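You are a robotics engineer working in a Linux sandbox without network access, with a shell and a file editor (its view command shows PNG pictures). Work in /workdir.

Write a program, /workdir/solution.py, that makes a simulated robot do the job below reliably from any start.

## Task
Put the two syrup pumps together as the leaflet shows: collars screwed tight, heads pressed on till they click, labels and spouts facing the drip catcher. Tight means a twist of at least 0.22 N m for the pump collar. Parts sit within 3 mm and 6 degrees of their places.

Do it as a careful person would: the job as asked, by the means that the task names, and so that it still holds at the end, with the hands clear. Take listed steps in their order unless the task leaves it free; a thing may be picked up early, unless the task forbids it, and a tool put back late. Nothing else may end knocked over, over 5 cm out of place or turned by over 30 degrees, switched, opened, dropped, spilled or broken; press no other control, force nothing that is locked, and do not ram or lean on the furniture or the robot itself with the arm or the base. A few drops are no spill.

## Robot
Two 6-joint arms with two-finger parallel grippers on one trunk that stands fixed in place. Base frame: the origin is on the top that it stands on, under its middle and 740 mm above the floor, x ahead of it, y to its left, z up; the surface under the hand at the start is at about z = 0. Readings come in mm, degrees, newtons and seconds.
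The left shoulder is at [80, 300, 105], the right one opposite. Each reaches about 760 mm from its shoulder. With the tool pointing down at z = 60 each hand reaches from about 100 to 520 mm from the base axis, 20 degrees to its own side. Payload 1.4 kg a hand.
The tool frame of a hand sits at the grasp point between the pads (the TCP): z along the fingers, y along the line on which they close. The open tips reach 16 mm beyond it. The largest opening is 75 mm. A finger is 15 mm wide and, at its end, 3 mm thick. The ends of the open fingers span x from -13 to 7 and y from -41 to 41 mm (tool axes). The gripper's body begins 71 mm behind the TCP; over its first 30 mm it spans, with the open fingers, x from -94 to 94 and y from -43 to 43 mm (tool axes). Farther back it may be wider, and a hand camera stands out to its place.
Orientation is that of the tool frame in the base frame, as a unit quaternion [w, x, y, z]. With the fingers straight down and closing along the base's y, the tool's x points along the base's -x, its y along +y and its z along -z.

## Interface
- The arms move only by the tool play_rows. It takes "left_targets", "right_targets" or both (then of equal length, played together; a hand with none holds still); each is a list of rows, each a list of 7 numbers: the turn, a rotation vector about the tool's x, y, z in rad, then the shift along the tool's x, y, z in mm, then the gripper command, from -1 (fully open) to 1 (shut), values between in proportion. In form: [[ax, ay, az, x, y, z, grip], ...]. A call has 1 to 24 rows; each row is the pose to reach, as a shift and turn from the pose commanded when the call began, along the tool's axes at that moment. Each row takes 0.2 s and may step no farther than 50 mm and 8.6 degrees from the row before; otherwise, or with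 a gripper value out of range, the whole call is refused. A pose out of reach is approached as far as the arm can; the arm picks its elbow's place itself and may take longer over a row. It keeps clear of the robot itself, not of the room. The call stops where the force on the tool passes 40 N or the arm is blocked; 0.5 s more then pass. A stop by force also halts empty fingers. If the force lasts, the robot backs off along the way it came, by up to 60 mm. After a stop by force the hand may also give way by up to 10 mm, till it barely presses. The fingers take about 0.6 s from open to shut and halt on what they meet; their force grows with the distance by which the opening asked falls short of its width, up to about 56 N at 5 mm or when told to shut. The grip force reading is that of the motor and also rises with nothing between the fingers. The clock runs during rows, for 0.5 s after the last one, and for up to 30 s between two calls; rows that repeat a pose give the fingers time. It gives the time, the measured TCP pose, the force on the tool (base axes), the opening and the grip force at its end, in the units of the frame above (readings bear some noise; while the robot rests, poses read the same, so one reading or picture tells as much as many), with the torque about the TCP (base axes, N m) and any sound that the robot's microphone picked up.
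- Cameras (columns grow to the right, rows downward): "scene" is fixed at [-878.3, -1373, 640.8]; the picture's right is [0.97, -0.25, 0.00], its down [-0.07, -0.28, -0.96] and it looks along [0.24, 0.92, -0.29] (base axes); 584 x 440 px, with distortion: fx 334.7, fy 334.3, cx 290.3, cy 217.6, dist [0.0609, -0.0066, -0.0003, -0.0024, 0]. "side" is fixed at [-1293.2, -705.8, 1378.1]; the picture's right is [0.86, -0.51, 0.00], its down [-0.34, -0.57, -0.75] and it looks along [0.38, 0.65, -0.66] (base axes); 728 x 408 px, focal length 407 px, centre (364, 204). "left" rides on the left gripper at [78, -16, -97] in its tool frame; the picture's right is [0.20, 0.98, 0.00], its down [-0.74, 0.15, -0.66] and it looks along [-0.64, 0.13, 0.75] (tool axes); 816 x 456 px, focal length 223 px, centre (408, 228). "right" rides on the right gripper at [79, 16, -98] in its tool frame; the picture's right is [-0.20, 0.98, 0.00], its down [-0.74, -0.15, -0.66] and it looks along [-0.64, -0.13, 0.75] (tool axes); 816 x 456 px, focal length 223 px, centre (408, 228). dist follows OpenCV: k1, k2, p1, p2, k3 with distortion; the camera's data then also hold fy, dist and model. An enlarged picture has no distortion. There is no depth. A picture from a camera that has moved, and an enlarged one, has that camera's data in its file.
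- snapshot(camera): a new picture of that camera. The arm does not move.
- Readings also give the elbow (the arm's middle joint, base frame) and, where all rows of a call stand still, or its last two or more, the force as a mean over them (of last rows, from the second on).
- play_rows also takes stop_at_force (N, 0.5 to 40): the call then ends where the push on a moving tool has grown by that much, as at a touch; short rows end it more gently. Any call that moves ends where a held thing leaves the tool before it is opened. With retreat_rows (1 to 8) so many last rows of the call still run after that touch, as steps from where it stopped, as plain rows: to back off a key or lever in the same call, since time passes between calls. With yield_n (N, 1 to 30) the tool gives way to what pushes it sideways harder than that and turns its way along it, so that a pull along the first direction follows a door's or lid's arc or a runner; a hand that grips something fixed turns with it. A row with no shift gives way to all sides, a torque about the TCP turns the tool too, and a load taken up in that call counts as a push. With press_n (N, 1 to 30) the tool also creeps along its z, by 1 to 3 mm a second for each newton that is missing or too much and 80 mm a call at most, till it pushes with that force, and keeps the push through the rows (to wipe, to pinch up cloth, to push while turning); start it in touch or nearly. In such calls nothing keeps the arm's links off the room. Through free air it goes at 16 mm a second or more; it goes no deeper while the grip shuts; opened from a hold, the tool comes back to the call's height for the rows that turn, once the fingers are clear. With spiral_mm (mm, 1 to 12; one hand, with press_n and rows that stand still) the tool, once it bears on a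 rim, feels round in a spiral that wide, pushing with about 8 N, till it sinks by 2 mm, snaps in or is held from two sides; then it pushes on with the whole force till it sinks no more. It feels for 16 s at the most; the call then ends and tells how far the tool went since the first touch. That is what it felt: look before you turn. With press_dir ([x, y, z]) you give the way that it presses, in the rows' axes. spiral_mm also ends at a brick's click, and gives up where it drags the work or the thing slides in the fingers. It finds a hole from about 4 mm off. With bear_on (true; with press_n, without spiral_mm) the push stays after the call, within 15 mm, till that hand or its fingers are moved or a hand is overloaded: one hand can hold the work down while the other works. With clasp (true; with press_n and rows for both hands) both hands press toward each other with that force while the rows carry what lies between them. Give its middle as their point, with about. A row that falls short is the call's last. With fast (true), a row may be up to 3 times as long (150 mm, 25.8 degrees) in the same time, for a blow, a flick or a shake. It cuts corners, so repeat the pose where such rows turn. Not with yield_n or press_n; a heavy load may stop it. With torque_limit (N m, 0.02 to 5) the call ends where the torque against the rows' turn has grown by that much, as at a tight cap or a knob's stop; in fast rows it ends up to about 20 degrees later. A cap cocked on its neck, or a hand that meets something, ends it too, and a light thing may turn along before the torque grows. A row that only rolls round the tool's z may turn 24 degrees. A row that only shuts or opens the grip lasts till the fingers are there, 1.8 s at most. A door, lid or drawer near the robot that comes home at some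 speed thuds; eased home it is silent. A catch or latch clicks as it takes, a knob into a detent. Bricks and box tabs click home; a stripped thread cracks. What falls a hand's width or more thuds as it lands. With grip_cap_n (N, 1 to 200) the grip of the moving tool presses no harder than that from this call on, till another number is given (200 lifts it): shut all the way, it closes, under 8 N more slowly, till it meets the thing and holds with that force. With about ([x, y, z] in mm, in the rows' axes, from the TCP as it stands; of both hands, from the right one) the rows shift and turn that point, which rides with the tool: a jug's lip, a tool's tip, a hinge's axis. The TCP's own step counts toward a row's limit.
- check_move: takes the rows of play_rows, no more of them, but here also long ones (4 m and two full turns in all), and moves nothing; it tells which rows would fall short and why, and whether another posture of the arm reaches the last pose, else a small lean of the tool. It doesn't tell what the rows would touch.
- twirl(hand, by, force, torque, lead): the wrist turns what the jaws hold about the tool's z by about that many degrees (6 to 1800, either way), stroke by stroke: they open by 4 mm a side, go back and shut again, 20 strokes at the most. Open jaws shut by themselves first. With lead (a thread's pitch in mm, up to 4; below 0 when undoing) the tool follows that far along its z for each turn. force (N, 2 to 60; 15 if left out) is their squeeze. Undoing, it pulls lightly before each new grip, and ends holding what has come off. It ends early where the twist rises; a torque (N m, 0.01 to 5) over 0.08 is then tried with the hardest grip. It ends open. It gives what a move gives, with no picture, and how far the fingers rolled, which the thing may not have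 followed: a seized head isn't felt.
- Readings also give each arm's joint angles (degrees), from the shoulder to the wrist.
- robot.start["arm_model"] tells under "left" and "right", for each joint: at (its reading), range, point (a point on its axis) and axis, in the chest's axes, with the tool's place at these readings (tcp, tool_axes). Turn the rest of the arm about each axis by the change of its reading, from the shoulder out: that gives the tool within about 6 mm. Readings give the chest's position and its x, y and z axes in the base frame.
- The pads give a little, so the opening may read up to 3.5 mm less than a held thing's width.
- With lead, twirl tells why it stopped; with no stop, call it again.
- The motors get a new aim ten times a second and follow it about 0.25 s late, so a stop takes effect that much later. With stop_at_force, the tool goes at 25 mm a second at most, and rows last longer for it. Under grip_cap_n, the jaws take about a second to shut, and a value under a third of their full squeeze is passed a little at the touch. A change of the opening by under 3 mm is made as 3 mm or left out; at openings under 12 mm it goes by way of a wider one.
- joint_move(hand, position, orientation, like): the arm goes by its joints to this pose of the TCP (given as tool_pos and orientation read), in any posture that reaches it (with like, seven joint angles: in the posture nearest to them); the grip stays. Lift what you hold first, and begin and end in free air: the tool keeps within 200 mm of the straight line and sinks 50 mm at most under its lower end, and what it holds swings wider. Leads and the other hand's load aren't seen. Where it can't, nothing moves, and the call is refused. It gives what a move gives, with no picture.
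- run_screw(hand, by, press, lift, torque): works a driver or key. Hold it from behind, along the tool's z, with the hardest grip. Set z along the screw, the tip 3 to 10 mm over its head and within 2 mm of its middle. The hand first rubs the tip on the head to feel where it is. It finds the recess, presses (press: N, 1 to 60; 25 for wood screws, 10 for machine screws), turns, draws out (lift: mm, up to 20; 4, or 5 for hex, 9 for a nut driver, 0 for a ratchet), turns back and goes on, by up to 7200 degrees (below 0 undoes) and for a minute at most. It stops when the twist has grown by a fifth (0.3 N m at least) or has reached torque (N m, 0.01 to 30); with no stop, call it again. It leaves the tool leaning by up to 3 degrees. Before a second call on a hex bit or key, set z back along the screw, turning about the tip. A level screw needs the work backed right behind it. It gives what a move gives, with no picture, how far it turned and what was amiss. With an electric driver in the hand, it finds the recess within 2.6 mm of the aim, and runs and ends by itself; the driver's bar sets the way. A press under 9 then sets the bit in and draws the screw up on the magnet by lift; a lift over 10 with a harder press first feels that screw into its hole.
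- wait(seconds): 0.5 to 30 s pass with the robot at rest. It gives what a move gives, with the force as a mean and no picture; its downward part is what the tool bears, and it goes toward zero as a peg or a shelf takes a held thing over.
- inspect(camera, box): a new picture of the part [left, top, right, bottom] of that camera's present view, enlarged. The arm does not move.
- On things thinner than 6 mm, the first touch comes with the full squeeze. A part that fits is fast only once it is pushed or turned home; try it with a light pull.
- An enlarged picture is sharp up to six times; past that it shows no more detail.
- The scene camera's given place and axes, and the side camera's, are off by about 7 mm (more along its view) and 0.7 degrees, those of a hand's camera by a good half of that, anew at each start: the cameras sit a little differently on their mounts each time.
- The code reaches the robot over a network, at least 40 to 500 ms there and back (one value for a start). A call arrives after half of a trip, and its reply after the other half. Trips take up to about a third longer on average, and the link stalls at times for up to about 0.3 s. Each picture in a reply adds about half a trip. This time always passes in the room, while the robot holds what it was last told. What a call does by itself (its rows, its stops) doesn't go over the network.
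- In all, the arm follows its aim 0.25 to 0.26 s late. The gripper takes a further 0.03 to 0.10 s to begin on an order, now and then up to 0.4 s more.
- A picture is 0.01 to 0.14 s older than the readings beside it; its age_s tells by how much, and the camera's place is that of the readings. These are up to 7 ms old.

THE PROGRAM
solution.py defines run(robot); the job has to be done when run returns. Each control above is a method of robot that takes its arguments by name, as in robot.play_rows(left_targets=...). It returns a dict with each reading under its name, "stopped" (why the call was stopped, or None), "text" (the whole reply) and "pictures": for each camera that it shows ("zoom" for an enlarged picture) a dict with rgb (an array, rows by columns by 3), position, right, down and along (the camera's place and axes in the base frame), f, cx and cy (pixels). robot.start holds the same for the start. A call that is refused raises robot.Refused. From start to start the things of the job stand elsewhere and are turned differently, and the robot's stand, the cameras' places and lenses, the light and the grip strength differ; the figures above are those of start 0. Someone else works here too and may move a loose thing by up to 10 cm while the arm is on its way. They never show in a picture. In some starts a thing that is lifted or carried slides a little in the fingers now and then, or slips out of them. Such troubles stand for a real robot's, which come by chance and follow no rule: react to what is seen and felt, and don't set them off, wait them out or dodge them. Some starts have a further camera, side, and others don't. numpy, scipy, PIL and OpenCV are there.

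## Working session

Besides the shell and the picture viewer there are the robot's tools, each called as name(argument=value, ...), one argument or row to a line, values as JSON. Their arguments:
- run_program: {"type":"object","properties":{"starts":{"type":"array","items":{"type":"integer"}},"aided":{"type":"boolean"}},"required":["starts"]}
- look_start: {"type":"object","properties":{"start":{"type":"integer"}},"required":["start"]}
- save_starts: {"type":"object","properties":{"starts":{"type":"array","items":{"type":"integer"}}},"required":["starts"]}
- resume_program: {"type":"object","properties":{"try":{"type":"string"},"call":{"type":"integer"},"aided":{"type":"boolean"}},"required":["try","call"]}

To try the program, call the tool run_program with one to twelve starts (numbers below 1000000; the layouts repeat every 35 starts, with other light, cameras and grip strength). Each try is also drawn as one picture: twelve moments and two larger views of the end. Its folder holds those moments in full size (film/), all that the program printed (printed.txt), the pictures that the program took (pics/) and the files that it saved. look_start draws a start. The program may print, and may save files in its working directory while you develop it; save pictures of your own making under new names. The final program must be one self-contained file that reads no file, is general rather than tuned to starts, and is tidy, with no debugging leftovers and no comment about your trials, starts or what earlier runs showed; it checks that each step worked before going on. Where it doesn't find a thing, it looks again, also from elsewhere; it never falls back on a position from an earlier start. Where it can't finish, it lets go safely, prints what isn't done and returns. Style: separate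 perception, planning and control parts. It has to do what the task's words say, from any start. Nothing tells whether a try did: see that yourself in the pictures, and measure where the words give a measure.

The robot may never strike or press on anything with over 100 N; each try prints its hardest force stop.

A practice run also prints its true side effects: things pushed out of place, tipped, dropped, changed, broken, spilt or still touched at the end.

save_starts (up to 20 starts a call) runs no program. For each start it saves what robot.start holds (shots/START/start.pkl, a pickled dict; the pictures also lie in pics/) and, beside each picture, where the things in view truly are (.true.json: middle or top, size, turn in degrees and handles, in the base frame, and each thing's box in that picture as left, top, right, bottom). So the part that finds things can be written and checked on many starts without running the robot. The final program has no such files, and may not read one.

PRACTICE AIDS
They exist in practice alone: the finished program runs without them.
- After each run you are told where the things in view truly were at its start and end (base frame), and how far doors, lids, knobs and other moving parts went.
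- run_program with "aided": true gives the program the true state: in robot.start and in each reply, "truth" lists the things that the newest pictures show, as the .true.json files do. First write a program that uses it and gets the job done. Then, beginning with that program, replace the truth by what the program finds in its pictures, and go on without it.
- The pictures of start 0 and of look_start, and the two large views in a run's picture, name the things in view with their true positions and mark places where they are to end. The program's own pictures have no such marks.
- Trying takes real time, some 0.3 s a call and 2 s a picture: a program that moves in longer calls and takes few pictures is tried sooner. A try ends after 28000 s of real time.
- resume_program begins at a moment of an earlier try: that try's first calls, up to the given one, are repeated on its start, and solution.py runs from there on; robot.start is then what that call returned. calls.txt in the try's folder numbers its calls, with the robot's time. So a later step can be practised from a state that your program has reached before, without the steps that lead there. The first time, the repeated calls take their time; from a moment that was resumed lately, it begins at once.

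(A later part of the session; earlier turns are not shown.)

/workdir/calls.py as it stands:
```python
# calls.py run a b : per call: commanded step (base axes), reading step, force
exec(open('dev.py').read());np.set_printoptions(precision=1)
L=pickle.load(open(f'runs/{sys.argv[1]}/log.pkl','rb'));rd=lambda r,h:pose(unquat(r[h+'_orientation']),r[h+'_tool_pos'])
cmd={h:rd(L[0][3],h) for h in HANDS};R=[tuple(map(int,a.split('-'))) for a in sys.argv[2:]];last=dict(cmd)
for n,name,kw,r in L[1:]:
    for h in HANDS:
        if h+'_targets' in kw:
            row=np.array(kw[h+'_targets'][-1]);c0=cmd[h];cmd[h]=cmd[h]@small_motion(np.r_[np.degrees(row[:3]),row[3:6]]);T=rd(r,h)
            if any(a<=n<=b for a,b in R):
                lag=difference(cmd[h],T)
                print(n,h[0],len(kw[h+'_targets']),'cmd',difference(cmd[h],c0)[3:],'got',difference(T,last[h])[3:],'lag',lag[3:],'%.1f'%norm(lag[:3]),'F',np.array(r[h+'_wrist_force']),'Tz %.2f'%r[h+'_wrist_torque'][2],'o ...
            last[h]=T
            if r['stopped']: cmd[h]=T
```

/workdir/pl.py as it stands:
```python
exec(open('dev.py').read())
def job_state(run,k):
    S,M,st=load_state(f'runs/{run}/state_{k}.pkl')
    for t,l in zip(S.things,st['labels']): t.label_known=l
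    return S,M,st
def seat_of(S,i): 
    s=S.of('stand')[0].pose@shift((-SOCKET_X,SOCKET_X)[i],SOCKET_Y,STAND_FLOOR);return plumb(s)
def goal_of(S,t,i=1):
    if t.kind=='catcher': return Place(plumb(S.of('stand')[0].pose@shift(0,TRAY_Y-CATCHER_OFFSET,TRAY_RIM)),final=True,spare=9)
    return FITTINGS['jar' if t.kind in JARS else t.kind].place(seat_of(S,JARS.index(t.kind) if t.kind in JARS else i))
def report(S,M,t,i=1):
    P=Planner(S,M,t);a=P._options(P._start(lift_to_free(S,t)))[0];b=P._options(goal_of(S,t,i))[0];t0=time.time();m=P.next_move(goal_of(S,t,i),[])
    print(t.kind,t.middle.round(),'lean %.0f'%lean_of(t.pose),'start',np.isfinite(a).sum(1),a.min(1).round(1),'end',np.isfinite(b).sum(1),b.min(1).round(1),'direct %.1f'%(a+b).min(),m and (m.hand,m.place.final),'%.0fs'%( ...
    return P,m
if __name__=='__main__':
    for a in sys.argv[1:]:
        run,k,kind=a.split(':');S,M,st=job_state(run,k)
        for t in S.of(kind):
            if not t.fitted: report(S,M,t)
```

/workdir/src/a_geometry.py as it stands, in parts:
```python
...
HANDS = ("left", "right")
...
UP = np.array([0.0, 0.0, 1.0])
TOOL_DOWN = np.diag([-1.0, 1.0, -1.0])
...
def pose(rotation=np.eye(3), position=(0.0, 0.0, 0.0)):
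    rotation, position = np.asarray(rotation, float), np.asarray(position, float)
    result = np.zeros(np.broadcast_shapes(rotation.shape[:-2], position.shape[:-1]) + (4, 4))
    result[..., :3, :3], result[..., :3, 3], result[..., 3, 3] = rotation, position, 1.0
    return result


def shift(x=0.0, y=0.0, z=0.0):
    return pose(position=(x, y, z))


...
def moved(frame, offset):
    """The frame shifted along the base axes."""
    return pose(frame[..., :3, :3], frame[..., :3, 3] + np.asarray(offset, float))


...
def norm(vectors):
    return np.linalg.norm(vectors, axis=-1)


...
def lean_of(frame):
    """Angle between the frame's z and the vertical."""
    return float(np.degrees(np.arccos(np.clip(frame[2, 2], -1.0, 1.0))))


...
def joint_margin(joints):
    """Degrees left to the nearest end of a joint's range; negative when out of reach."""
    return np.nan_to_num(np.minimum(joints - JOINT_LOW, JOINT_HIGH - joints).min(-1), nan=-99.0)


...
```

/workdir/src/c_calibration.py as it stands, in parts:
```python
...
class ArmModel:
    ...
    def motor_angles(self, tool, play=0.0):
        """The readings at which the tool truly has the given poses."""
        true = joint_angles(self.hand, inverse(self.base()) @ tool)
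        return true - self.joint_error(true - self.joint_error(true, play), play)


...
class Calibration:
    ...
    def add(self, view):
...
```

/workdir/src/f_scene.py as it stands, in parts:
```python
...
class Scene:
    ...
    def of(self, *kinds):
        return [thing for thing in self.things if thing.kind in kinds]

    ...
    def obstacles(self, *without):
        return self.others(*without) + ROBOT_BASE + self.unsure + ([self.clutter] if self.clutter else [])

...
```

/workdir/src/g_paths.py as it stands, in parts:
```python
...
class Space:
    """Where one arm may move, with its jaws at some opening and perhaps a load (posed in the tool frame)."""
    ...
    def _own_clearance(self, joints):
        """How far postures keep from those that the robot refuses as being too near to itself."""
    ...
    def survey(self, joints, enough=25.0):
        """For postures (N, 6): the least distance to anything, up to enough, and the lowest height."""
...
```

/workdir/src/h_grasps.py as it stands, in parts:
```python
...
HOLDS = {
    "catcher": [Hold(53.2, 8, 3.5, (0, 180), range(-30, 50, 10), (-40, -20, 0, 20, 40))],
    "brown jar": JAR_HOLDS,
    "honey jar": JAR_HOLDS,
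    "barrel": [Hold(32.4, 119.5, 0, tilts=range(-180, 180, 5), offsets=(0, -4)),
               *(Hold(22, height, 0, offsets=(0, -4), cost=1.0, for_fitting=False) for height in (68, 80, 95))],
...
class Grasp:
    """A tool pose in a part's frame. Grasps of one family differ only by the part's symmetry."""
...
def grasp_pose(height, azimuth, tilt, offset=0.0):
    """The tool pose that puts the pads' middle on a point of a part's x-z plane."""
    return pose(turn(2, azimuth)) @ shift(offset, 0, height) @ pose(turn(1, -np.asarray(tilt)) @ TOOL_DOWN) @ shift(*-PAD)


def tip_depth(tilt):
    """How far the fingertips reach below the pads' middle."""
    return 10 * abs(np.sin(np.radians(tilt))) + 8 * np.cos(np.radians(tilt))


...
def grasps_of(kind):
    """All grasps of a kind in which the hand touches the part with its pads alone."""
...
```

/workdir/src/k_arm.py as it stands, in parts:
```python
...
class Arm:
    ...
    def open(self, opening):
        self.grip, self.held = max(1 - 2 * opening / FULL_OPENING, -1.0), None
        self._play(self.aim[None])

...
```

```bash
cd /workdir && export OMP_NUM_THREADS=1 && cat >> pl.py <<'P'
def why(S,M,t,grasps=None,n=8):
    out=[]
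    for h in HANDS:
        for g in grasps or grasps_of(t.kind):
            T=t.pose@g.pose;st=np.array([T,T@shift(z=-27),T@shift(z=-55),moved(T,UP*25)]);q=M[h].motor_angles(st);jm=joint_margin(q).min()
            if jm<-5 or abs(T[2,1])>.27: continue
            c={getattr(o,'kind',None) or 'B%d'%k:Space(M[h],[o],g.hold.width+16,floor=-99).survey(q)[0].min() for k,o in enumerate(S.obstacles(t)[::-1]) if k<4 or norm(o.middle-t.middle)<300}
            sp=Space(M[h],[],g.hold.width+16);own=sp._own_clearance(q).min();low=sp.survey(q)[1].min();c={k:round(v) for k,v in c.items() if v<min(own-.01,8)}
            out.append((min([jm-1.5,own,low-1]+list(c.values())),h,g.pose[:3,3].round(),round(lean_of(T@pose(TOOL_DOWN))),'jm %.0f own %.0f low %.0f'%(jm,own,low),c))
    for o in sorted(out,key=lambda o:-o[0])[:n]: print(*o[1:])
P
python3 - <<'P'
__name__='x';exec(open('pl.py').read())
S,M,st=job_state('018_start37',0);t=S.of('catcher')[0];why(S,M,t)
H=HOLDS['catcher'][0];print()
why(S,M,t,[Grasp(grasp_pose(max(8,3.5+tip_depth(ti)),az,ti,of),H) for az in(0,180) for ti in range(-70,80,10) for of in(-65,-40,-20,0,20,40,65)])
P
grep -B12 -A3 "SETBACK" runs/018_start40/notes.txt | grep -E "^[0-9]" | cut -c1-150 | head -30; sed -n '/STEP 15/,$p' runs/018_start40/notes.txt | grep -E "^[0-9]" | grep -v "lower left" | cut -c1-150 | head -50
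```

```text
right [-27.   0.  21.] 30 jm 25 own -1 low 3 {'B3': -1}
right [-46.   0.  21.] 20 jm 31 own 6 low 3 {'B1': 3, 'B3': -4}
left [-33.   0.  21.] 30 jm 57 own 54 low 3 {'B3': -7}
right [-7.  0. 20.] 40 jm 19 own -8 low 3 {}
left [22. -0. 22.] 10 jm 9 own 45 low 3 {'B3': -12}
left [23. -0. 20.] 1 jm 23 own 61 low 3 {'B3': -12}
left [-17.   0.  20.] 1 jm 19 own 30 low 3 {'B3': -12}
left [ 4. -0. 20.] 10 jm 35 own 65 low 3 {'B3': -12}

right [-69.   0.  20.] 10 jm 31 own 6 low 3 {'B3': 3}
right [-27.   0.  21.] 30 jm 25 own -1 low 3 {'B3': -1}
right [-46.   0.  21.] 20 jm 31 own 6 low 3 {'B1': 3, 'B3': -4}
left [-58.   0.  20.] 40 jm 49 own 33 low 3 {'B3': -6}
left [-33.   0.  21.] 30 jm 57 own 54 low 3 {'B3': -7}
right [-7.  0. 20.] 40 jm 19 own -8 low 3 {}
right [-68.   0.  20.] 1 jm 26 own 24 low 3 {'B3': -9}
left [22. -0. 22.] 10 jm 9 own 45 low 3 {'B3': -12}
1114 t1770   press 14 at [ -0.6   0.8  -0.3  -3.2  -1.2 175. ] strain [  0.    0.5 -12.3]
1115 t1772   press 16 at [ -0.6   0.6  -0.3  -3.1  -1.3 174. ] strain [ -0.1   0.7 -14.2]
1116 t1774 SOUND heard: snap
1116 t1774   press 18 at [ -0.6   1.3  -0.2  -4.6  -1.2 170. ] strain [ -0.7   1.  -15.4]
1117 t1778 in head [ -0.6  -0.4  -0.9  -0.7  -2.1 177.2]
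1121 t1782 #160 measure head s0.85 n185 d[-1.  -0.3  1.2  0.5 -0.9  1.1] at [315.8 250.6 185.4]
1121 t1782 rests head [-1.  -0.3  1.2 -0.2 -0.2  1.1]
1121 t1782 CHECKPOINT 14
1121 t1782 STEP 15 fit the head of the honey jar
1121 t1782 move head right tilt 0 final False
1125 t1795 #161 measure head s0.04 n183 d[-0.   0.   1.8  2.  -2.1 -0.2] at [119.7 -58.9  -0.2]
1125 t1795 #162 measure head s0.04 n183 d[-0.1 -0.   9.2  5.   4.2  0.5] at [120.6 -54.6   0.5]
1125 t1795 SETBACK the head isn't where it wasine 2746, in g
1137 t1826 doubted []
1137 t1826 found head s1.11 lean 179 at [ 104.6 -109.2   13.1]
1137 t1826 searched around [132.4 -73.3]: missing []
1137 t1826 STEP 15 fit the head of the honey jar
1137 t1826 SETBACK there is no way to bring the head to its place~^^
1137 t1826 STEP 15 fit the head of the honey jar
1137 t1826 SETBACK there is no way to bring the head to its place~^^
1137 t1826 STEP 15 fit the head of the honey jar
1137 t1826 SETBACK there is no way to bring the head to its place~^^
1137 t1826 STEP 15 fit the head of the honey jar
1137 t1826 SETBACK there is no way to bring the head to its place~^^
1137 t1826 STEP 15 fit the head of the honey jar
1137 t1826 SETBACK there is no way to bring the head to its place~^^
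1137 t1826 STEP 15 fit the head of the honey jar
1137 t1826 SETBACK there is no way to bring the head to its place~^^
1121 t1782 STEP 15 fit the head of the honey jar
1121 t1782 move head right tilt 0 final False
1125 t1795 #161 measure head s0.04 n183 d[-0.   0.   1.8  2.  -2.1 -0.2] at [119.7 -58.9  -0.2]
1125 t1795 #162 measure head s0.04 n183 d[-0.1 -0.   9.2  5.   4.2  0.5] at [120.6 -54.6   0.5]
1125 t1795 SETBACK the head isn't where it wasine 2746, in g
1137 t1826 doubted []
1137 t1826 found head s1.11 lean 179 at [ 104.6 -109.2   13.1]
1137 t1826 searched around [132.4 -73.3]: missing []
1137 t1826 STEP 15 fit the head of the honey jar
1137 t1826 SETBACK there is no way to bring the head to its place~^^
1137 t1826 STEP 15 fit the head of the honey jar
1137 t1826 SETBACK there is no way to bring the head to its place~^^
1137 t1826 STEP 15 fit the head of the honey jar
1137 t1826 SETBACK there is no way to bring the head to its place~^^
1137 t1826 STEP 15 fit the head of the honey jar
1137 t1826 SETBACK there is no way to bring the head to its place~^^
1137 t1826 STEP 15 fit the head of the honey jar
1137 t1826 SETBACK there is no way to bring the head to its place~^^
1137 t1826 STEP 15 fit the head of the honey jar
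1137 t1826 SETBACK there is no way to bring the head to its place~^^
1138 t1837 cpu 119
```

```bash
cd /workdir && export OMP_NUM_THREADS=1 && cat > tr.py <<'P'
# tr.py run word a-b : true poses of things as they change
import pickle,sys
L=pickle.load(open(f'runs/{sys.argv[1]}/log.pkl','rb'));a,b=map(int,sys.argv[3].split('-')) if sys.argv[3:] else (0,99999);seen=set()
for n,name,kw,r in L:
    for t in r.get('truth',[]):
        k=(t['name'],tuple(t['centre']),round(t['tilt']/3))
        if any(w in t['name'] for w in sys.argv[2].split(',')) and a<=n<=b and k not in seen: seen.add(k);print(n,t['name'],t['centre'],'yaw',t['yaw'],'tilt',t['tilt'])
P
python3 tr.py 018_start40 head 1120-1140; cat src/e_finding.py src/d_fitting.py; cat show.py
```

```text
# ======================================================================================
# Perception: finding things by their colours
# ======================================================================================

TABLE, GREY, WHITE, DARK, BLUE, BROWN, YELLOW, SPECKLED = range(8)
LEVELS = np.array([4.0, 9.0, 15.0, 22.0, 30.0, 42.0, 56.0, 72.0, 95.0, 120.0])
CELL = 3.0
WORK_AREA = np.array([[-39.0, -780.0], [720.0, 840.0]])


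@dataclass(frozen=True)
class Look:
    """How many things of a kind there are, and how they show.

    period: the turn after which one looks alike (0 if it is round). support: the share of its
    edges that pictures usually show. tilts: how it can rest, the usual way first.
    """
    count: int
    colour: int
    period: float
    support: float
    tilts: tuple = (0,)


LOOKS = {
    "leaflet": Look(2, WHITE, 360, 0.4),
    "brown jar": Look(1, BROWN, 90, 0.36, (0, 90)),
    "honey jar": Look(1, YELLOW, 90, 0.36, (0, 90)),
    "drainer": Look(2, BLUE, 360, 0.48),
    "stand": Look(1, GREY, 360, 0.5),
    "catcher": Look(1, GREY, 180, 0.62, (0, 180)),
    "barrel": Look(2, WHITE, 0, 0.6, (85,)),
    "plunger": Look(2, WHITE, 0, 0.55, (0, 94)),
    "collar": Look(2, DARK, 0, 0.62, (0, 180, 90)),
    "head": Look(2, GREY, 360, 0.62, (0, 180, 110, -110)),
    "spring": Look(2, SPECKLED, 0, 0.42, (0, 90)),
}


def resting(kind, tilt=0.0, x=0.0, y=0.0, yaw=0.0):
    """The pose of a thing that lies on the table with its middle over (x, y)."""
    shape = SHAPES[kind]
    rotation = turn(2, yaw) @ turn(1 if kind == "head" else 0, tilt)
    middle = rotation @ shape.middle
    return pose(rotation, (x - middle[0], y - middle[1], -(shape.surface @ rotation[2]).min()))


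def ramp(values, low, high):
    return np.clip((values - low) / (high - low), 0, 1)


def tones(view):
    """Brightness, redness and yellowness of each pixel, on logarithmic scales."""
    red, green, blue = np.moveaxis(np.log(smoothed(view, 1) + 4), -1, 0)
    return np.stack([(red + green + blue) / 3, red - green, green - blue], -1)


def robot_mask(view):
    if "robot" not in view.cache:
        view.cache["robot"] = covered(view, [*view.own_hand(), *view.robot], 3)
    return view.cache["robot"]


def table_tone(view):
    """The typical tone of the table in a view."""
    pixels, depth = view.project(np.mgrid[0:440:8, -430:430:8, 0:1].reshape(3, -1).T.astype(float))
    column, row = np.round(pixels[view.inside(pixels, depth)]).astype(int).T
    free = ~robot_mask(view)[row, column]
    samples = tones(view)[row[free], column[free]] if free.sum() > 50 else tones(view)[::4, ::4].reshape(-1, 3)
    warm = samples[(np.abs(samples[:, 1] - 0.23) < 0.14) & (np.abs(samples[:, 2] - 0.37) < 0.14)]
    return np.median(warm if len(warm) > len(samples) / 5 else samples, 0)


def colour_shares(view):
    """How far each pixel has each of the colours, judged against the table's tone."""
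    bright, red, yellow = np.moveaxis(tones(view) - table_tone(view), -1, 0)
    detail = np.abs(bright - cv2.GaussianBlur(bright, (0, 0), 4.0))
    blue = ramp(-red, 0.19, 0.25)
    grey = ramp(-0.55 * red - 0.83 * yellow, 0.05, 0.15) * (1 - blue)
    return np.stack([1 - ramp(np.hypot(red, yellow), 0.06, 0.14), grey, grey * ramp(bright, -0.5, 0.1),
                     grey * ramp(-bright, -0.45, 0.1), blue,
                     ramp(red, 0.12, 0.25) * ramp(-red, -0.9, -0.7) * ramp(-yellow, -0.9, -0.65),
                     ramp(yellow, 0.5, 0.8) * ramp(-red, -0.6, -0.4),
                     ramp(cv2.GaussianBlur(detail, (0, 0), 1.2), 0.04, 0.14) * ramp(-yellow, -0.25, -0.1) * (1 - blue)],
                    -1).astype(np.float32)


class Evidence:
    """The colours that several views agree on, at each cell and level over a part of the table."""

    def __init__(self, views, hidden=(), area=WORK_AREA):
        self.corner, self.size = area[0], ((area[1] - area[0]) / CELL).astype(int)
        self.cells = cells = np.moveaxis(np.indices(self.size), 0, -1) * CELL + self.corner
        self.taken = np.zeros(self.size, np.uint8)
        sums = np.zeros((len(LEVELS), *self.size, 9), np.float32)
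        for view in views:
            free = np.float32(~(robot_mask(view) | covered(view, hidden, 2)))[..., None]
            shares = np.concatenate([colour_shares(view) * free, free], -1)
            slant = np.hypot(norm(cells - view.eye[:2]), view.eye[2])
            ahead = (cells - view.eye[:2]) @ view.camera[:2, 2] + (40 - view.eye[2]) * view.camera[2, 2] > 60
            weight = np.float32(ahead * np.minimum(1, 400 / slant) ** 3 * np.minimum(1, view.eye[2] / slant / 0.6))
            lens = np.array([[view.focal, 0, view.centre[0]], [0, view.focal, view.centre[1]], [0, 0, 1]])
            for level, total in zip(LEVELS, sums):
                plane = np.column_stack([(0, CELL, 0), (CELL, 0, 0), np.append(self.corner, level) - view.eye])
                total += weight[..., None] * cv2.warpPerspective(
                    shares, lens @ view.camera[:3, :3].T @ plane, tuple(map(int, self.size[::-1])),
                    flags=cv2.INTER_LINEAR | cv2.WARP_INVERSE_MAP)
        self.seen = sums[..., -1]
        self.shares = np.moveaxis(sums[..., :-1] / (self.seen[..., None] + 0.02), -1, 0)
        self.ground = self.shares[TABLE] + self.shares[BLUE]

    def explain(self, thing):
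        """Takes a known thing out of the evidence; only a drainer may have other things on it."""
        footprint = np.zeros(self.size, np.uint8)
        for skin in thing.shape.skins:
            outline = np.round((apply(thing.pose, skin)[:, :2] - self.corner) / CELL).astype(np.int32)
            cv2.fillConvexPoly(footprint, cv2.convexHull(np.ascontiguousarray(outline[:, ::-1])), 1)
        self.taken |= footprint
        self.shares[BLUE if thing.kind == "drainer" else slice(GREY, None)] *= ~ndimage.binary_dilation(footprint)

    def _mean(self, volume, cells, offsets):
        """Mean of a volume over offsets (x, y in mm and a level's number) from each cell."""
        where = np.clip(cells[:, None] + np.round(offsets[:, :2] / CELL).astype(int), 0, self.size - 1)
        return volume[offsets[:, 2].astype(int), where[..., 0], where[..., 1]].mean(1)

    def candidates(self, kind, tilt, count):
        """The best places, as (score, pose), where the kind's colour fills its form and stops around it."""
        look, radius = LOOKS[kind], SHAPES[kind].radius
        inner, outer = template(kind, tilt)
        volume = self.shares[look.colour] ** 2
        surround = np.maximum(volume, 0.7 - self.ground)
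        stride = max(int(radius / 45), 1)
        core = inner[np.argmin(norm(inner[:, :2]) + 0.01 * inner[:, 2])]
        likely = ndimage.maximum_filter(volume[int(core[2])], 2 * int(norm(core[:2]) / CELL) + 3) > 0.12
        cells = np.argwhere(likely[::stride, ::stride]) * stride
        period = 360 if tilt % 180 else look.period or 1
        found = []
        for yaw in np.arange(0, period, np.clip(500 / radius, 4, 15)):
            within, around = inner @ turn(2, yaw).T, outer @ turn(2, yaw).T
            best = cells[np.argsort(self._mean(surround, cells, around[::10]) - self._mean(volume, cells, within[::8]))[:1000]]
            score = self._mean(volume, best, within) - self._mean(surround, best, around)
            found += [(score[k], *best[k] * CELL + self.corner, yaw) for k in np.argsort(-score)[:500]]
        found, chosen = np.array(sorted(found, reverse=True)).reshape(-1, 4), []
        while len(found) and len(chosen) < count and found[0, 0] > 0.08:
            score, x, y, yaw = found[0]
            chosen.append((score, resting(kind, tilt, x, y, yaw)))
            found = found[(norm(found[:, 1:3] - (x, y)) > 0.6 * radius) | (np.abs(wrap(found[:, 3] - yaw, period)) > 50)]
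        return chosen

    def clutter(self):
        """A body that encloses all that is neither bare table nor explained."""
        unknown = ~ndimage.binary_dilation(self.taken, iterations=4) & (self.seen[0] > 0.05)
        filled = np.logical_and.accumulate(self.shares[TABLE, :7] < 0.25) & unknown
        filled = ndimage.binary_opening(filled, np.ones((1, 4, 4)))[:, ::2, ::2]
        heights = np.where(filled, LEVELS[:7, None, None] + 5, -1).max(0)
        return Body(Relief(heights, 2 * CELL), shift(*self.corner))


class Relief(Shape):
    """A shape given by its height over each cell of a grid."""

    def __init__(self, heights, step):
        levels = np.arange(0, 96, step)
        self.heights, self.step = heights, step
        self.grid = np.float32((ndimage.distance_transform_edt(levels > heights[..., None]) - 0.5) * step)
        self.low, self.high = np.zeros(3), (np.array(self.grid.shape) - 1) * step
        self.middle, self.radius = self.high / 2, norm(self.high) / 2

    def without(self, bodies):
        """The relief cleared where bodies, posed in its frame, stand."""
        heights = self.heights.copy()
        for body in bodies:
            low, high = np.maximum(np.array(body.bounds)[:, :2] / self.step + [[-2], [3]], 0).astype(int)
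            heights[low[0]:high[0], low[1]:high[1]] = -1
        return Relief(heights, self.step)


@lru_cache(maxsize=None)
def template(kind, tilt):
    """Offsets (x, y, level's number) that lie within a resting thing, and just around it."""
    shape, frame = SHAPES[kind], resting(kind, tilt)
    ticks = np.linspace(-1, 1, 121) * (shape.radius + 12)
    offsets = np.stack(np.meshgrid(ticks, ticks, np.arange(len(LEVELS)), indexing="ij"), -1).reshape(-1, 3)
    points = apply(inverse(frame), np.column_stack([offsets[:, :2], LEVELS[offsets[:, 2].astype(int)]]))
    distance = np.min([solid.distance(points) for solid in shape.solids], 0)
    inside = distance < -0.5
    footprint = np.repeat(distance.reshape(-1, len(LEVELS)).min(1), len(LEVELS))
    around = (footprint > 4) & (footprint < 12) & np.isin(offsets[:, 2], np.unique(offsets[inside, 2])[:3])
    if kind == "leaflet":
        front = (points[:, 1] < -65) & (offsets[:, 2] == 0)
        inside, around = (distance < 1.5) & front, (footprint > 4) & (footprint < 25) & front
    if kind == "plunger":
        inside &= points[:, 2] > 28
        around = (distance > 3) & (distance < 8) & (points[:, 2] > 28)
    if kind == "head" and tilt == 0:
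        spout_level = LEVELS[offsets[:, 2].astype(int)] == 22
        inside, around = inside & spout_level, (distance > 3) & (distance < 10) & spout_level
    pick = np.random.default_rng(0).choice
    return offsets[pick(np.flatnonzero(inside), 120)], offsets[pick(np.flatnonzero(around), 120)]
# ======================================================================================
# Perception: measuring a pose by the edges in pictures
# ======================================================================================

RANDOM = np.random.default_rng(0)
FAIR_SUPPORT, GOOD_SUPPORT = 0.42, 0.6


@dataclass
class Fit:
    """A measured pose, the share of its edges that the pictures show, and how many were in sight."""
    pose: np.ndarray
    support: float
    seen: int

    @property
    def shown(self):
        return self.seen > 20 and self.support > FAIR_SUPPORT

    @property
    def refuted(self):
        return self.seen > 60 and self.support < 0.75 * FAIR_SUPPORT


def freedom(turns, shifts, axes=np.eye(3)):
    """Columns of likely turns (degrees) and shifts (mm) about and along the given axes."""
    columns = np.kron(np.eye(2), axes) * np.concatenate([turns, shifts])
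    return columns[:, norm(columns.T) > 0]


def displaced(frame, pivot, motion):
    return shift(*pivot) @ small_motion(motion) @ shift(*-pivot) @ frame


def smoothed(view, step):
    octave = int(max(np.round(np.log2(step)), 0))
    if octave not in view.cache:
        view.cache[octave] = cv2.GaussianBlur(view.rgb, (0, 0), 0.7 * 2 ** octave)
    return view.cache[octave].astype(np.float32)


def edges_across(view, pixels, across, step, count=5):
    """Offsets (pixels) and strengths of the clearest picture edges along lines across the given points."""
    ticks, along = np.arange(-18, 19) * step, across[:, ::-1] * (1, -1)
    picture = smoothed(view, step)
    line = pixels[:, None] + ticks[:, None] * across[:, None]
    colours = np.array([cv2.remap(picture, (line + k * 1.6 * max(step, 1) * along[:, None]).astype(np.float32), None,
                                  cv2.INTER_LINEAR, borderMode=cv2.BORDER_REPLICATE) for k in (-1, 0, 1)])
    slopes = (colours[:, :, 2:] - colours[:, :, :-2]) / min(step, 1)
    slope = norm(slopes.mean(0))
    clarity = slope * (slope / (norm(slopes).mean(0) + 1e-6)) ** 2 / (colours[1, :, 1:-1].mean(-1) + 50)
    before, here, after = slope[:, :-2], slope[:, 1:-1], slope[:, 2:]
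    strengths = np.where((here > before) & (here >= after), 1 - 1 / (1 + (clarity[:, 1:-1] / 0.09) ** 2), 0)
    offsets = ticks[2:-2] + step * np.clip((before - after) / (2 * (before + after - 2 * here) - 1e-6), -1, 1)
    best = np.argsort(-strengths * (1 - 0.3 * np.abs(ticks[2:-2]) / ticks[-1]), axis=1)[:, :count]
    return np.take_along_axis(offsets, best, 1), np.take_along_axis(strengths, best, 1)


def visible_edges(view, body, occluders, most):
    """Edge points of the body that the view should show: places, pixels, pixel normals and pixels per mm."""
    scale = view.focal / max(view.project(body.middle)[1], 60.0)
    points, ways = body.shape.edges(apply(inverse(body.pose), view.eye), 3.0 / scale)
    points, ways = apply(body.pose, points), ways @ body.pose[:3, :3].T
    pixels, depth = view.project(points)
    along = view.project(points + ways)[0] - pixels
    keep = np.flatnonzero(view.inside(pixels, depth, 4.0) & (norm(along) > 0.15 * view.focal / np.maximum(depth, 1)))
    keep = keep[::len(keep) // (2 * most) + 1]
    for other, margin in [(other, 0.5) for other in view.own_hand()] + [(body, -0.35)] + [
            (other, -0.35) for other in occluders]:
        keep = keep[~other.hides(points[keep], view.eye, margin)]
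    return points[keep], pixels[keep], unit(along[keep])[:, ::-1] * (1, -1), view.focal / depth[keep]


def edge_clues(view, body, pivot, motions, share, occluders, most):
    """For the body's edge points: pixels moved per motion, nearby picture edges, and the noise to expect."""
    points, pixels, across, scale = visible_edges(view, body, occluders, most)
    if len(points) < 6:
        return None
    travel = np.cross(np.radians(motions[:3].T)[:, None], points - pivot) + motions[3:].T[:, None]
    rates = ((view.project(points + 0.01 * travel)[0] - pixels) * across).sum(-1).T / 0.01
    step = max(0.6, (2.5 * share * np.percentile(norm(rates), 90) + 3) / 16)
    offsets, strengths = edges_across(view, pixels, across, step)
    noise = np.maximum(np.hypot(0.55, 0.2 * scale), 0.7 * step)
    return rates / noise[:, None], offsets / noise[:, None], strengths, np.full(len(points), 1 / (2 + len(points) / 40))


def best_state(state, share, rates, offsets, strengths, weights):
    """The motion, near the given one, that lays most edge points on picture edges."""
    strengths = strengths / (1 + 0.15 * strengths.sum(1, keepdims=True))

    def matches(steps, width):
        misses = offsets - (steps @ rates.T)[..., None]
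        return misses, strengths * np.exp(-0.5 * (misses / width) ** 2)

    def scores(steps, likeness):
        return np.log(0.12 + likeness) @ weights - 0.5 * ((state + steps) ** 2).sum(1)

    ticks = np.arange(-30.0, 31.0)
    table = (strengths[:, None] * np.exp(-0.5 * ((offsets[:, None] - ticks[:, None]) / 2.0) ** 2)).sum(-1)
    steps = RANDOM.normal(size=(int(40 + 900 * share), len(state))) * share * 1.1
    steps[0] = 0
    cells = np.clip(np.round(steps @ rates.T).astype(int) + 30, 0, 60)
    steps = steps[np.argsort(-scores(steps, table[np.arange(len(table)), cells]))[:int(6 + 20 * share)]]
    products = (rates[:, :, None] * rates[:, None]).reshape(len(rates), -1)
    for width in (2.5, 2.0, 2.0, 1.5, 1.5, 1.2, 1.0, 1.0, 1.0, 1.0):
        misses, likeness = matches(steps, width)
        pull = likeness / (0.12 + likeness.sum(-1, keepdims=True)) * weights[:, None] / width ** 2
        stiffness = (pull.sum(-1) @ products).reshape(-1, len(state), len(state)) + np.eye(len(state))
        force = (pull * misses).sum(-1) @ rates - state - steps
        steps = steps + 1.4 * np.linalg.solve(stiffness, force[..., None])[..., 0]
    return state + steps[np.argmax(scores(steps, matches(steps, 1.0)[1].sum(-1)))]


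def fit_pose(body, motions, views, occluders=(), pivot=None, most=200):
    """Moves the body, within the given likely motions, till its edges lie on those of the views."""
    pivot = body.middle if pivot is None else pivot
    occluders = [other for other in occluders if norm(other.middle - body.middle) < other.shape.radius + 260]
    doubt = (np.radians(norm(motions[:3].T)) * body.shape.radius + norm(motions[3:].T)).max()
    shares = [1.0] + [0.3 ** k for k in range(1, 5) if doubt * 0.3 ** (k - 1) > 0.8] + [0.0]
    state = np.zeros(motions.shape[1])
    for share in shares:
        trial = Body(body.shape, displaced(body.pose, pivot, motions @ state))
        clues = [edge_clues(view, trial, pivot, motions, share, occluders, most) for view in views]
        if not any(clues):
            return Fit(body.pose, 0.0, 0)
        rates, offsets, strengths, weights = (np.concatenate(part) for part in zip(*filter(None, clues)))
        before, state = state, best_state(state, share, rates, offsets, strengths, weights)
    misses = offsets - (rates @ (state - before))[:, None]
    shown = (strengths * np.exp(-0.5 * (misses / 1.3) ** 2)).max(1)
    return Fit(displaced(body.pose, pivot, motions @ state), float(np.average(shown, weights=weights)), len(shown))
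# show.py run item...   item: #fit or picture number ; options w= c=
exec(open('dev.py').read())
run=sys.argv[1];o=dict(w=560,c=3);ims=[];F=None
for a in sys.argv[2:]:
    if '=' in a: o[a[0]]=int(a[2:]);continue
    r=run
    if ':' in a: r,a=a.split(':');F=None
    if a[0]=='f': F=F or load_fits(r);im=fit_image(F[int(a[1:])])
    else: im=cv2.convertScaleAbs(cv2.imread(sorted(glob.glob(f'runs/{r}/im{int(a):04d}*.png'))[-1]),alpha=1.5)
    cv2.putText(im,a,(8,30),0,1,(0,0,255),2);ims.append(im)
    if r!=run: F=None
sheet(ims,o['c'],o['w'])Traceback (most recent call last):
  File "/workdir/tr.py", line 6, in <module>
    k=(t['name'],tuple(t['centre']),round(t['tilt']/3))
                                          ~^^^^^^^^
KeyError: 'tilt'
```

```bash
cd /workdir && export OMP_NUM_THREADS=1 && sed -i "s/t\['tilt'\]/t.get('tilt',0)/g; s/t\['yaw'\]/t.get('yaw')/g; s/tuple(t\['centre'\])/tuple(t.get('centre',()))/" tr.py; python3 tr.py 018_start40 head 1120-1140; python3 show.py 018_start40 1128 1131 1134 1137 w=816 c=2 || ls runs/018_start40 | grep im11[23]
```

```text
1120 pump head [327.0, 231.0, 199.0] yaw 4.0 tilt 1
1120 pump head [144.0, -72.0, 14.0] yaw 41.0 tilt 0
1124 pump head [119.0, -109.0, 14.0] yaw -144.0 tilt 170
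1125 pump head [116.0, -108.0, 14.0] yaw -152.0 tilt 180
im1121zoom.png
im1125zoom.png
im1128right.png
im1130right.png
im1134left.png
im1137right.pngTraceback (most recent call last):
  File "/workdir/show.py", line 9, in <module>
    else: im=cv2.convertScaleAbs(cv2.imread(sorted(glob.glob(f'runs/{r}/im{int(a):04d}*.png'))[-1]),alpha=1.5)
                                            ~~~~~~~~~~~~~~~~~~~~~~~~~~~~~~~~~~~~~~~~~~~~~~~~~~^^^^
IndexError: list index out of range
```

```bash
cd /workdir && export OMP_NUM_THREADS=1 && python3 calls.py 018_start40 1119-1126; grep -B3 -A14 "SETBACK the head isn" runs/018_start39/notes.txt | grep -E "^[0-9]" | cut -c1-140; grep -B3 -A14 "SETBACK the collar isn" runs/018_start46/notes.txt | grep -E "^[0-9]" | cut -c1-140;  python3 show.py 018_start40 1125 1128 1130 1137 w=816 c=2
```

```text
1119 l 1 cmd [ 0.  0. -0.] got [0.  0.3 0. ] lag [-0.6  1.2  0.2] 0.4 F [-0.5  0.  -0.4] Tz -0.02 o 45.0  
1120 l 7 cmd [-32.4  27.4  33.5] got [-31.2  25.6  31.8] lag [-1.8  3.   1.9] 0.2 F [-1.5  0.  -1.4] Tz 0.00 o 45.0  
1122 l 15 cmd [-59.6 212.6 210.3] got [-58.1 211.1 209.7] lag [-3.2  4.5  2.5] 0.7 F [ 1.  -0.8 -2. ] Tz -0.02 o 45.0  
1123 r 1 cmd [-0.  0.  0.] got [-0.4 -0.4  0. ] lag [-1.7 -0.6  2.7] 0.5 F [-0.4 -0.2 -0.8] Tz 0.08 o 44.6  
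1124 r 24 cmd [-105.9  453.6 -368.4] got [-105.5  454.4 -365.2] lag [-2.2 -1.5 -0.5] 0.9 F [ 0.1  0.2 -0.2] Tz -0.04 o 44.6  
1126 r 7 cmd [ 3.  -0.5 55.5] got [ 1.1 -1.9 50.4] lag [-0.3 -0.   4.6] 0.3 F [ 1.3  0.8 -0.9] Tz 0.01 o 44.6  
1159 t1678 move head left tilt 0 final False
1162 t1684 #168 measure head s0.02 n182 d[-0.   0.   4.   2.6  0.8  0.3] at [193.3 232.1   0.4]
1162 t1684 #169 measure head s0.02 n183 d[-0.1 -0.   7.1  2.1  6.3  0. ] at [191.7 237.6   0.2]
1162 t1684 SETBACK the head isn't where it wasine 2746, in g
523 t912 move collar left tilt 40 final True
526 t919 #86 measure collar s0.03 n182 d[ 0.1  0.1 -0.  -1.1  1.   0.7] at [148.1 -36.7   0. ]
526 t919 #87 measure collar s0.04 n182 d[-0.1 -0.  -0.  -1.4  0.2  2.5] at [147.8 -37.4   1.9]
526 t919 SETBACK the collar isn't where it wase 2746, in g
```

View /workdir/pics/a.png

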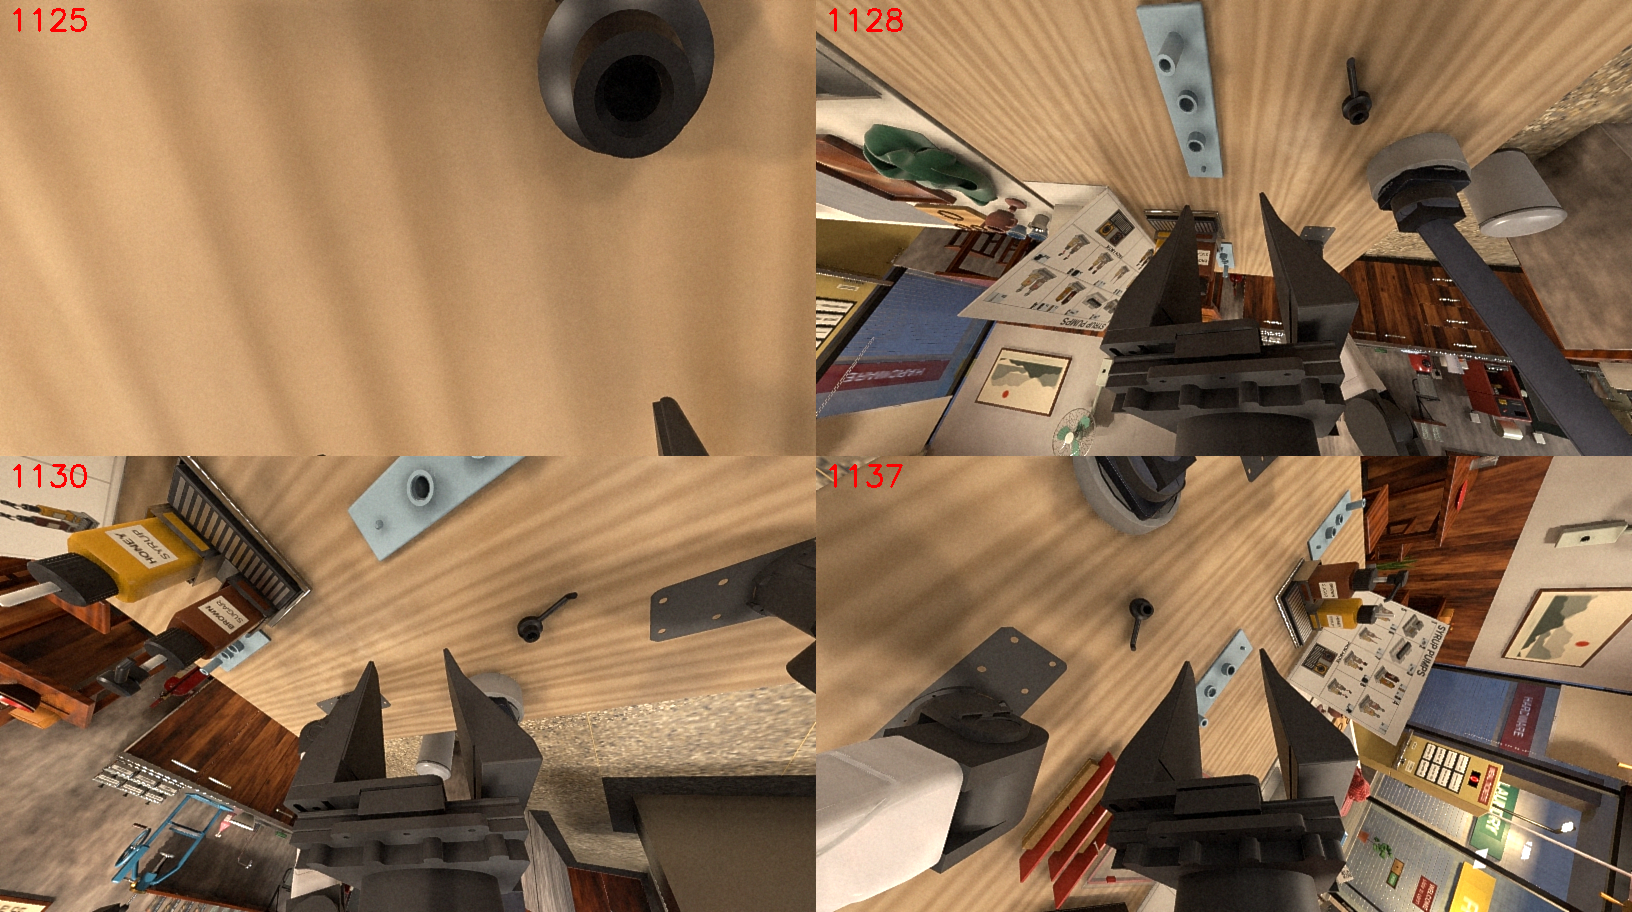

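```bash
cd /workdir && export OMP_NUM_THREADS=1 && sed -n '/STEP 4/,$p' runs/018_start38/notes.txt | grep -E "^[0-9]" | grep -v "lower left" | cut -c1-125 | head -75; python3 tr.py 018_start38 "brown" 190-330 | head -20
```

```text
204 t323 STEP 4 fit the barrel of the brown jar
204 t323 move barrel left tilt 95 final True
208 t341 #29 measure barrel s0.84 n161 d[-0.3  0.1  0.2  0.6  0.5 -0.4] at [413.3 318.4   4.7]
211 t344 #30 measure barrel s0.77 n157 d[ 0.1 -0.   0.1  0.   0.1 -0.2] at [413.3 318.5   4.7]
218 t354 gripped 30.6 of 32.4 miss 1.1
220 t355 #31 held barrel s0.78 n136 d[-0.2  0.1 -0.1 -0.3  0.8  0. ] at [413.1 317.9  29.7]
222 t361 #32 held barrel s0.73 n139 d[-0.  -0.2 -0.  -0.   0.2 -0.1] at [418.8  13.9 158.1]
223 t361 #33 measure brown jar s0.00 n0 d[0. 0. 0. 0. 0. 0.] at [419.6  15.1  10.1]
223 t361 #34 measure brown jar s0.00 n0 d[0. 0. 0. 0. 0. 0.] at [419.6  15.1  10.1]
228 t366 #35 held barrel s0.73 n139 d[ 0.1  0.1  0.   0.  -0.2  0.3] at [419.2  14.9 155.8]
229 t366 #36 measure brown jar s0.00 n0 d[0. 0. 0. 0. 0. 0.] at [419.6  15.1  10.1]
229 t366 #37 measure brown jar s0.00 n0 d[0. 0. 0. 0. 0. 0.] at [419.6  15.1  10.1]
231 t369 over barrel [ -0.1  -0.1   0.    0.1   0.1 141.3]
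268 t414 in barrel [ 0.1 -0.2 -0.1  0.8 -1.1 34.4]
272 t418 #38 measure barrel s0.84 n54 d[-0.   0.   0.  -0.2  0.2 -4.1] at [419.3  15.3  22.3]
272 t418 rests barrel [  0.    0.1 120.   -0.2   0.1  -4.1]
272 t418 SETBACK the barrel hasn't gone all the way inTraceback (most recent call last):
273 t420 STEP 4 fit the barrel of the brown jar
273 t420 move barrel right tilt 90 final True
277 t432 #39 measure barrel s0.85 n51 d[ 0.3  0.1  0.  -1.8 -1.7  1.6] at [417.4  13.9  23.9]
280 t436 #40 measure barrel s0.86 n45 d[-0.4  0.3 -0.   0.2  0.2 -0.2] at [417.3  13.6  23.7]
286 t444 gripped 31.6 of 32.4 miss 0.6
288 t449 #41 held barrel s0.34 n144 d[ 0.  -1.7 -0.7  0.  -0.5  1.9] at [417.2  12.5 145. ]
288 t449 #42 held barrel s0.35 n142 d[-0.1 -1.7  1.   0.5  1.1  1.5] at [415.2  15.4 144.6]
288 t449 #43 held barrel s0.37 n150 d[-0.  -5.1  0.8 -6.5  0.5 11.1] at [427.7  21.3 151.2]
290 t450 #44 held barrel s0.35 n143 d[ 0.  -1.7 -0.4  0.3 -0.3  1.7] at [420.6   9.2 146.9]
290 t450 #45 held barrel s0.36 n143 d[-0.1 -3.8  1.2 -0.2  1.6  3.9] at [424.1  14.  147.2]
290 t450 #46 held barrel s0.32 n144 d[ -0.1  17.9  -0.4  -5.4  -0.2 -15. ] at [382.7   0.8 157. ]
291 t450 #47 measure brown jar s0.00 n0 d[0. 0. 0. 0. 0. 0.] at [419.6  15.1  10.1]
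291 t450 #48 measure brown jar s0.00 n0 d[0. 0. 0. 0. 0. 0.] at [419.6  15.1  10.1]
298 t458 #49 held barrel s0.35 n142 d[ 0.  -2.4  0.4 -0.3  1.   1.1] at [423.   17.4 155.4]
298 t458 #50 held barrel s0.34 n143 d[-0.  -2.7  0.8  0.   1.3  1.1] at [423.1  18.3 155.1]
298 t458 #51 held barrel s0.29 n141 d[ -0.   19.2  -0.1  -3.5   0.3 -15.7] at [382.9   6.8 162.3]
299 t458 #52 measure brown jar s0.00 n0 d[0. 0. 0. 0. 0. 0.] at [419.6  15.1  10.1]
299 t458 #53 measure brown jar s0.00 n0 d[0. 0. 0. 0. 0. 0.] at [419.6  15.1  10.1]
305 t466 over barrel [  0.2  -0.1   0.    0.1   0.5 141.4]
345 t519 blocked barrel [ 0.6 -0.1  0.2 -1.   2.7 52.1]
348 t525 #54 held barrel s0.32 n145 d[ 0.1 -1.4  0.1 -0.8  0.6  0.6] at [418.7  15.6 145.5]
348 t525 #55 held barrel s0.36 n146 d[-0.  -3.3  1.3 -2.8  1.6  4. ] at [423.8  19.4 147.4]
348 t525 #56 held barrel s0.32 n140 d[ -0.2  11.5  -0.5   0.4  -0.7 -15. ] at [389.6   6.7 146.5]
349 t525 #57 measure brown jar s0.00 n0 d[0. 0. 0. 0. 0. 0.] at [419.6  15.1  10.1]
349 t525 #58 measure brown jar s0.00 n0 d[0. 0. 0. 0. 0. 0.] at [419.6  15.1  10.1]
353 t530 #59 held barrel s0.36 n141 d[ 0.  -1.5  1.  -1.   1.2  1.1] at [422.1  18.1 157.4]
353 t530 #60 held barrel s0.33 n144 d[-0.  -4.3  0.2 -2.7  0.2  4.7] at [429.2  17.6 159.2]
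353 t530 #61 held barrel s0.34 n142 d[ 0.  -3.7 -0.4  1.3  0.1  0.3] at [424.3  15.7 155.2]
354 t530 #62 measure brown jar s0.00 n0 d[0. 0. 0. 0. 0. 0.] at [419.6  15.1  10.1]
354 t530 #63 measure brown jar s0.00 n0 d[0. 0. 0. 0. 0. 0.] at [419.6  15.1  10.1]
358 t535 over barrel [ -0.2   0.   -0.1  -0.6  -0.4 140.9]
396 t585 blocked barrel [ 0.9 -0.5 -0.1  2.1  0.5 51.9]
399 t591 #64 held barrel s0.35 n142 d[-0.  -2.   1.2 -1.5  1.8  1.6] at [419.9  16.  145.8]
399 t591 #65 held barrel s0.38 n147 d[-0.2 -4.1  1.5 -2.6  2.1  4.5] at [425.1  18.  146.9]
399 t591 #66 held barrel s0.33 n141 d[  0.1  18.1   0.2  -2.1   0.4 -16.8] at [380.3   4.4 150.6]
400 t591 #67 measure brown jar s0.00 n0 d[0. 0. 0. 0. 0. 0.] at [419.6  15.1  10.1]
400 t591 #68 measure brown jar s0.00 n0 d[0. 0. 0. 0. 0. 0.] at [419.6  15.1  10.1]
407 t599 #69 held barrel s0.33 n144 d[ 0.  -1.8  0.  -0.8  0.4  1. ] at [425.2  17.8 159.1]
407 t599 #70 held barrel s0.35 n147 d[-0.  -3.1  0.4 -1.6  0.8  2.8] at [428.3  19.4 159.9]
407 t599 #71 held barrel s0.34 n144 d[  0.3  20.    0.8  -5.9   0.9 -20.4] at [379.9   8.7 167.9]
408 t599 #72 measure brown jar s0.00 n0 d[0. 0. 0. 0. 0. 0.] at [419.6  15.1  10.1]
408 t599 #73 measure brown jar s0.00 n0 d[0. 0. 0. 0. 0. 0.] at [419.6  15.1  10.1]
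412 t604 over barrel [  0.   -0.1  -0.   -0.3  -0.5 140.9]
467 t681 blocked barrel [ 0.4 -0.1  0.   0.8  0.4 52.1]
470 t687 #74 held barrel s0.33 n145 d[ 0.  -2.2  0.1 -1.3  0.3  1.6] at [423.4  14.4 146.5]
470 t687 #75 held barrel s0.34 n144 d[ 0.  -2.1  0.8  1.7  1.3 -1.4] at [419.8  15.5 143.6]
470 t687 #76 held barrel s0.32 n138 d[ -0.2   5.9  -1.5   3.6  -1.3 -11.7] at [401.9   5.9 142.6]
471 t687 #77 measure brown jar s0.00 n0 d[0. 0. 0. 0. 0. 0.] at [419.6  15.1  10.1]
471 t687 #78 measure brown jar s0.00 n0 d[0. 0. 0. 0. 0. 0.] at [419.6  15.1  10.1]
477 t693 #79 held barrel s0.34 n143 d[ 0.  -1.8 -0.1 -1.2 -0.1  1. ] at [420.7  15.1 156.6]
477 t693 #80 held barrel s0.36 n142 d[-0.1 -4.3  1.7 -3.1  1.9  5. ] at [426.5  20.6 158.7]
477 t693 #81 held barrel s0.34 n143 d[ 0.  -3.7 -0.3  0.5 -0.1  0.8] at [422.7  15.3 155. ]
478 t693 #82 measure brown jar s0.00 n0 d[0. 0. 0. 0. 0. 0.] at [419.6  15.1  10.1]
478 t693 #83 measure brown jar s0.00 n0 d[0. 0. 0. 0. 0. 0.] at [419.6  15.1  10.1]
484 t701 over barrel [  0.   -0.1   0.    0.2   0.8 141.2]
548 t792 blocked barrel [ 0.4 -0.1 -0.   0.4  0.9 52.1]
551 t797 #84 held barrel s0.34 n142 d[ 0.1 -1.5 -0.8 -0.  -0.4 -0. ] at [417.   10.8 145.6]
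551 t797 #85 held barrel s0.34 n143 d[ 0.  -1.  -1.1  1.2 -0.9 -1.9] at [414.7   9.4 144.4]
190 brown sugar jar [407.0, 18.0, 75.0] yaw -92.0 tilt 0
267 brown sugar jar [408.0, 18.0, 75.0] yaw -92.0 tilt 0
287 brown sugar jar [407.0, 20.0, 196.0] yaw -92.0 tilt 1
289 brown sugar jar [411.0, 16.0, 198.0] yaw -107.0 tilt 2
292 brown sugar jar [411.0, 17.0, 198.0] yaw -107.0 tilt 2
293 brown sugar jar [411.0, 21.0, 204.0] yaw -107.0 tilt 2
294 brown sugar jar [412.0, 22.0, 206.0] yaw -107.0 tilt 3
297 brown sugar jar [412.0, 21.0, 206.0] yaw -107.0 tilt 3
300 brown sugar jar [413.0, 21.0, 207.0] yaw -107.0 tilt 3
301 brown sugar jar [412.0, 21.0, 203.0] yaw -107.0 tilt 3
302 brown sugar jar [412.0, 20.0, 203.0] yaw -107.0 tilt 3
303 brown sugar jar [413.0, 21.0, 203.0] yaw -107.0 tilt 3
304 brown sugar jar [412.0, 20.0, 201.0] yaw -107.0 tilt 3
306 brown sugar jar [412.0, 22.0, 202.0] yaw -107.0 tilt 3
307 brown sugar jar [410.0, 18.0, 190.0] yaw -107.0 tilt 2
308 brown sugar jar [412.0, 21.0, 194.0] yaw -107.0 tilt 2
310 brown sugar jar [411.0, 21.0, 193.0] yaw -107.0 tilt 3
311 brown sugar jar [411.0, 21.0, 190.0] yaw -107.0 tilt 3
312 brown sugar jar [411.0, 22.0, 186.0] yaw -107.0 tilt 3
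313 brown sugar jar [412.0, 22.0, 183.0] yaw -107.0 tilt 3
```

```bash
cd /workdir && export OMP_NUM_THREADS=1 && cat > stats.py <<'P'
import glob,re,sys,collections,numpy as np
np.set_printoptions(precision=2,suppress=True,linewidth=170)
sup=collections.defaultdict(list);rest=collections.defaultdict(list);ev=[]
for f in sorted(sum((glob.glob(f'runs/{a}_start*/notes.txt') for a in sys.argv[1:]),[])):
    run=f.split('/')[1];L=open(f).read().split('\n');best={};step=''
    for l in L:
        if 'STEP' in l: step=l.split()[3]
        if 'SETBACK' in l and run=='018_start38': break
        m=re.match(r'(\d+) t\d+ #(\d+) (\w+) ([a-z ]+) s([\d.]+) n(\d+)',l)
        if m: k=(m[1],m[3],m[4].split()[-1]);best[k]=max(best.get(k,(0,)),(float(m[5]),int(m[6]),m[2],step))
        m=re.match(r'\d+ t\d+ rests ([a-z ]+) \[(.*)\]',l)
        if m: rest[m[1].split()[-1]].append([float(x) for x in m[2].split()])
        if ' blocked ' in l: ev.append(run[4:]+' '+l[:80])
    for k,v in best.items():
        sup[k[1:]].append(v[0])
        if v[0]<.5 and not(k[2]=='spring' and k[1]=='measure'): ev.append('%s step %s call %s %s %s s%.2f n%d f%s'%(run[4:],v[3],k[0],k[1],k[2],v[0],v[1],v[2]))
for k,v in sorted(sup.items()): print(k,len(v),np.percentile(v,[2,10,50]))
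for k,v in rest.items(): v=np.array(v);print('rests',k,len(v),'side',np.percentile(np.hypot(v[:,3],v[:,4]),[50,100]),'z',np.percentile(v[:,5],[0,50,100]))
print('\n'.join(ev))
P
python3 stats.py 018
```

```text
Traceback (most recent call last):
  File "/workdir/stats.py", line 7, in <module>
    if 'STEP' in l: step=l.split()[3]
                         ~~~~~~~~~^^^
IndexError: list index out of range
```

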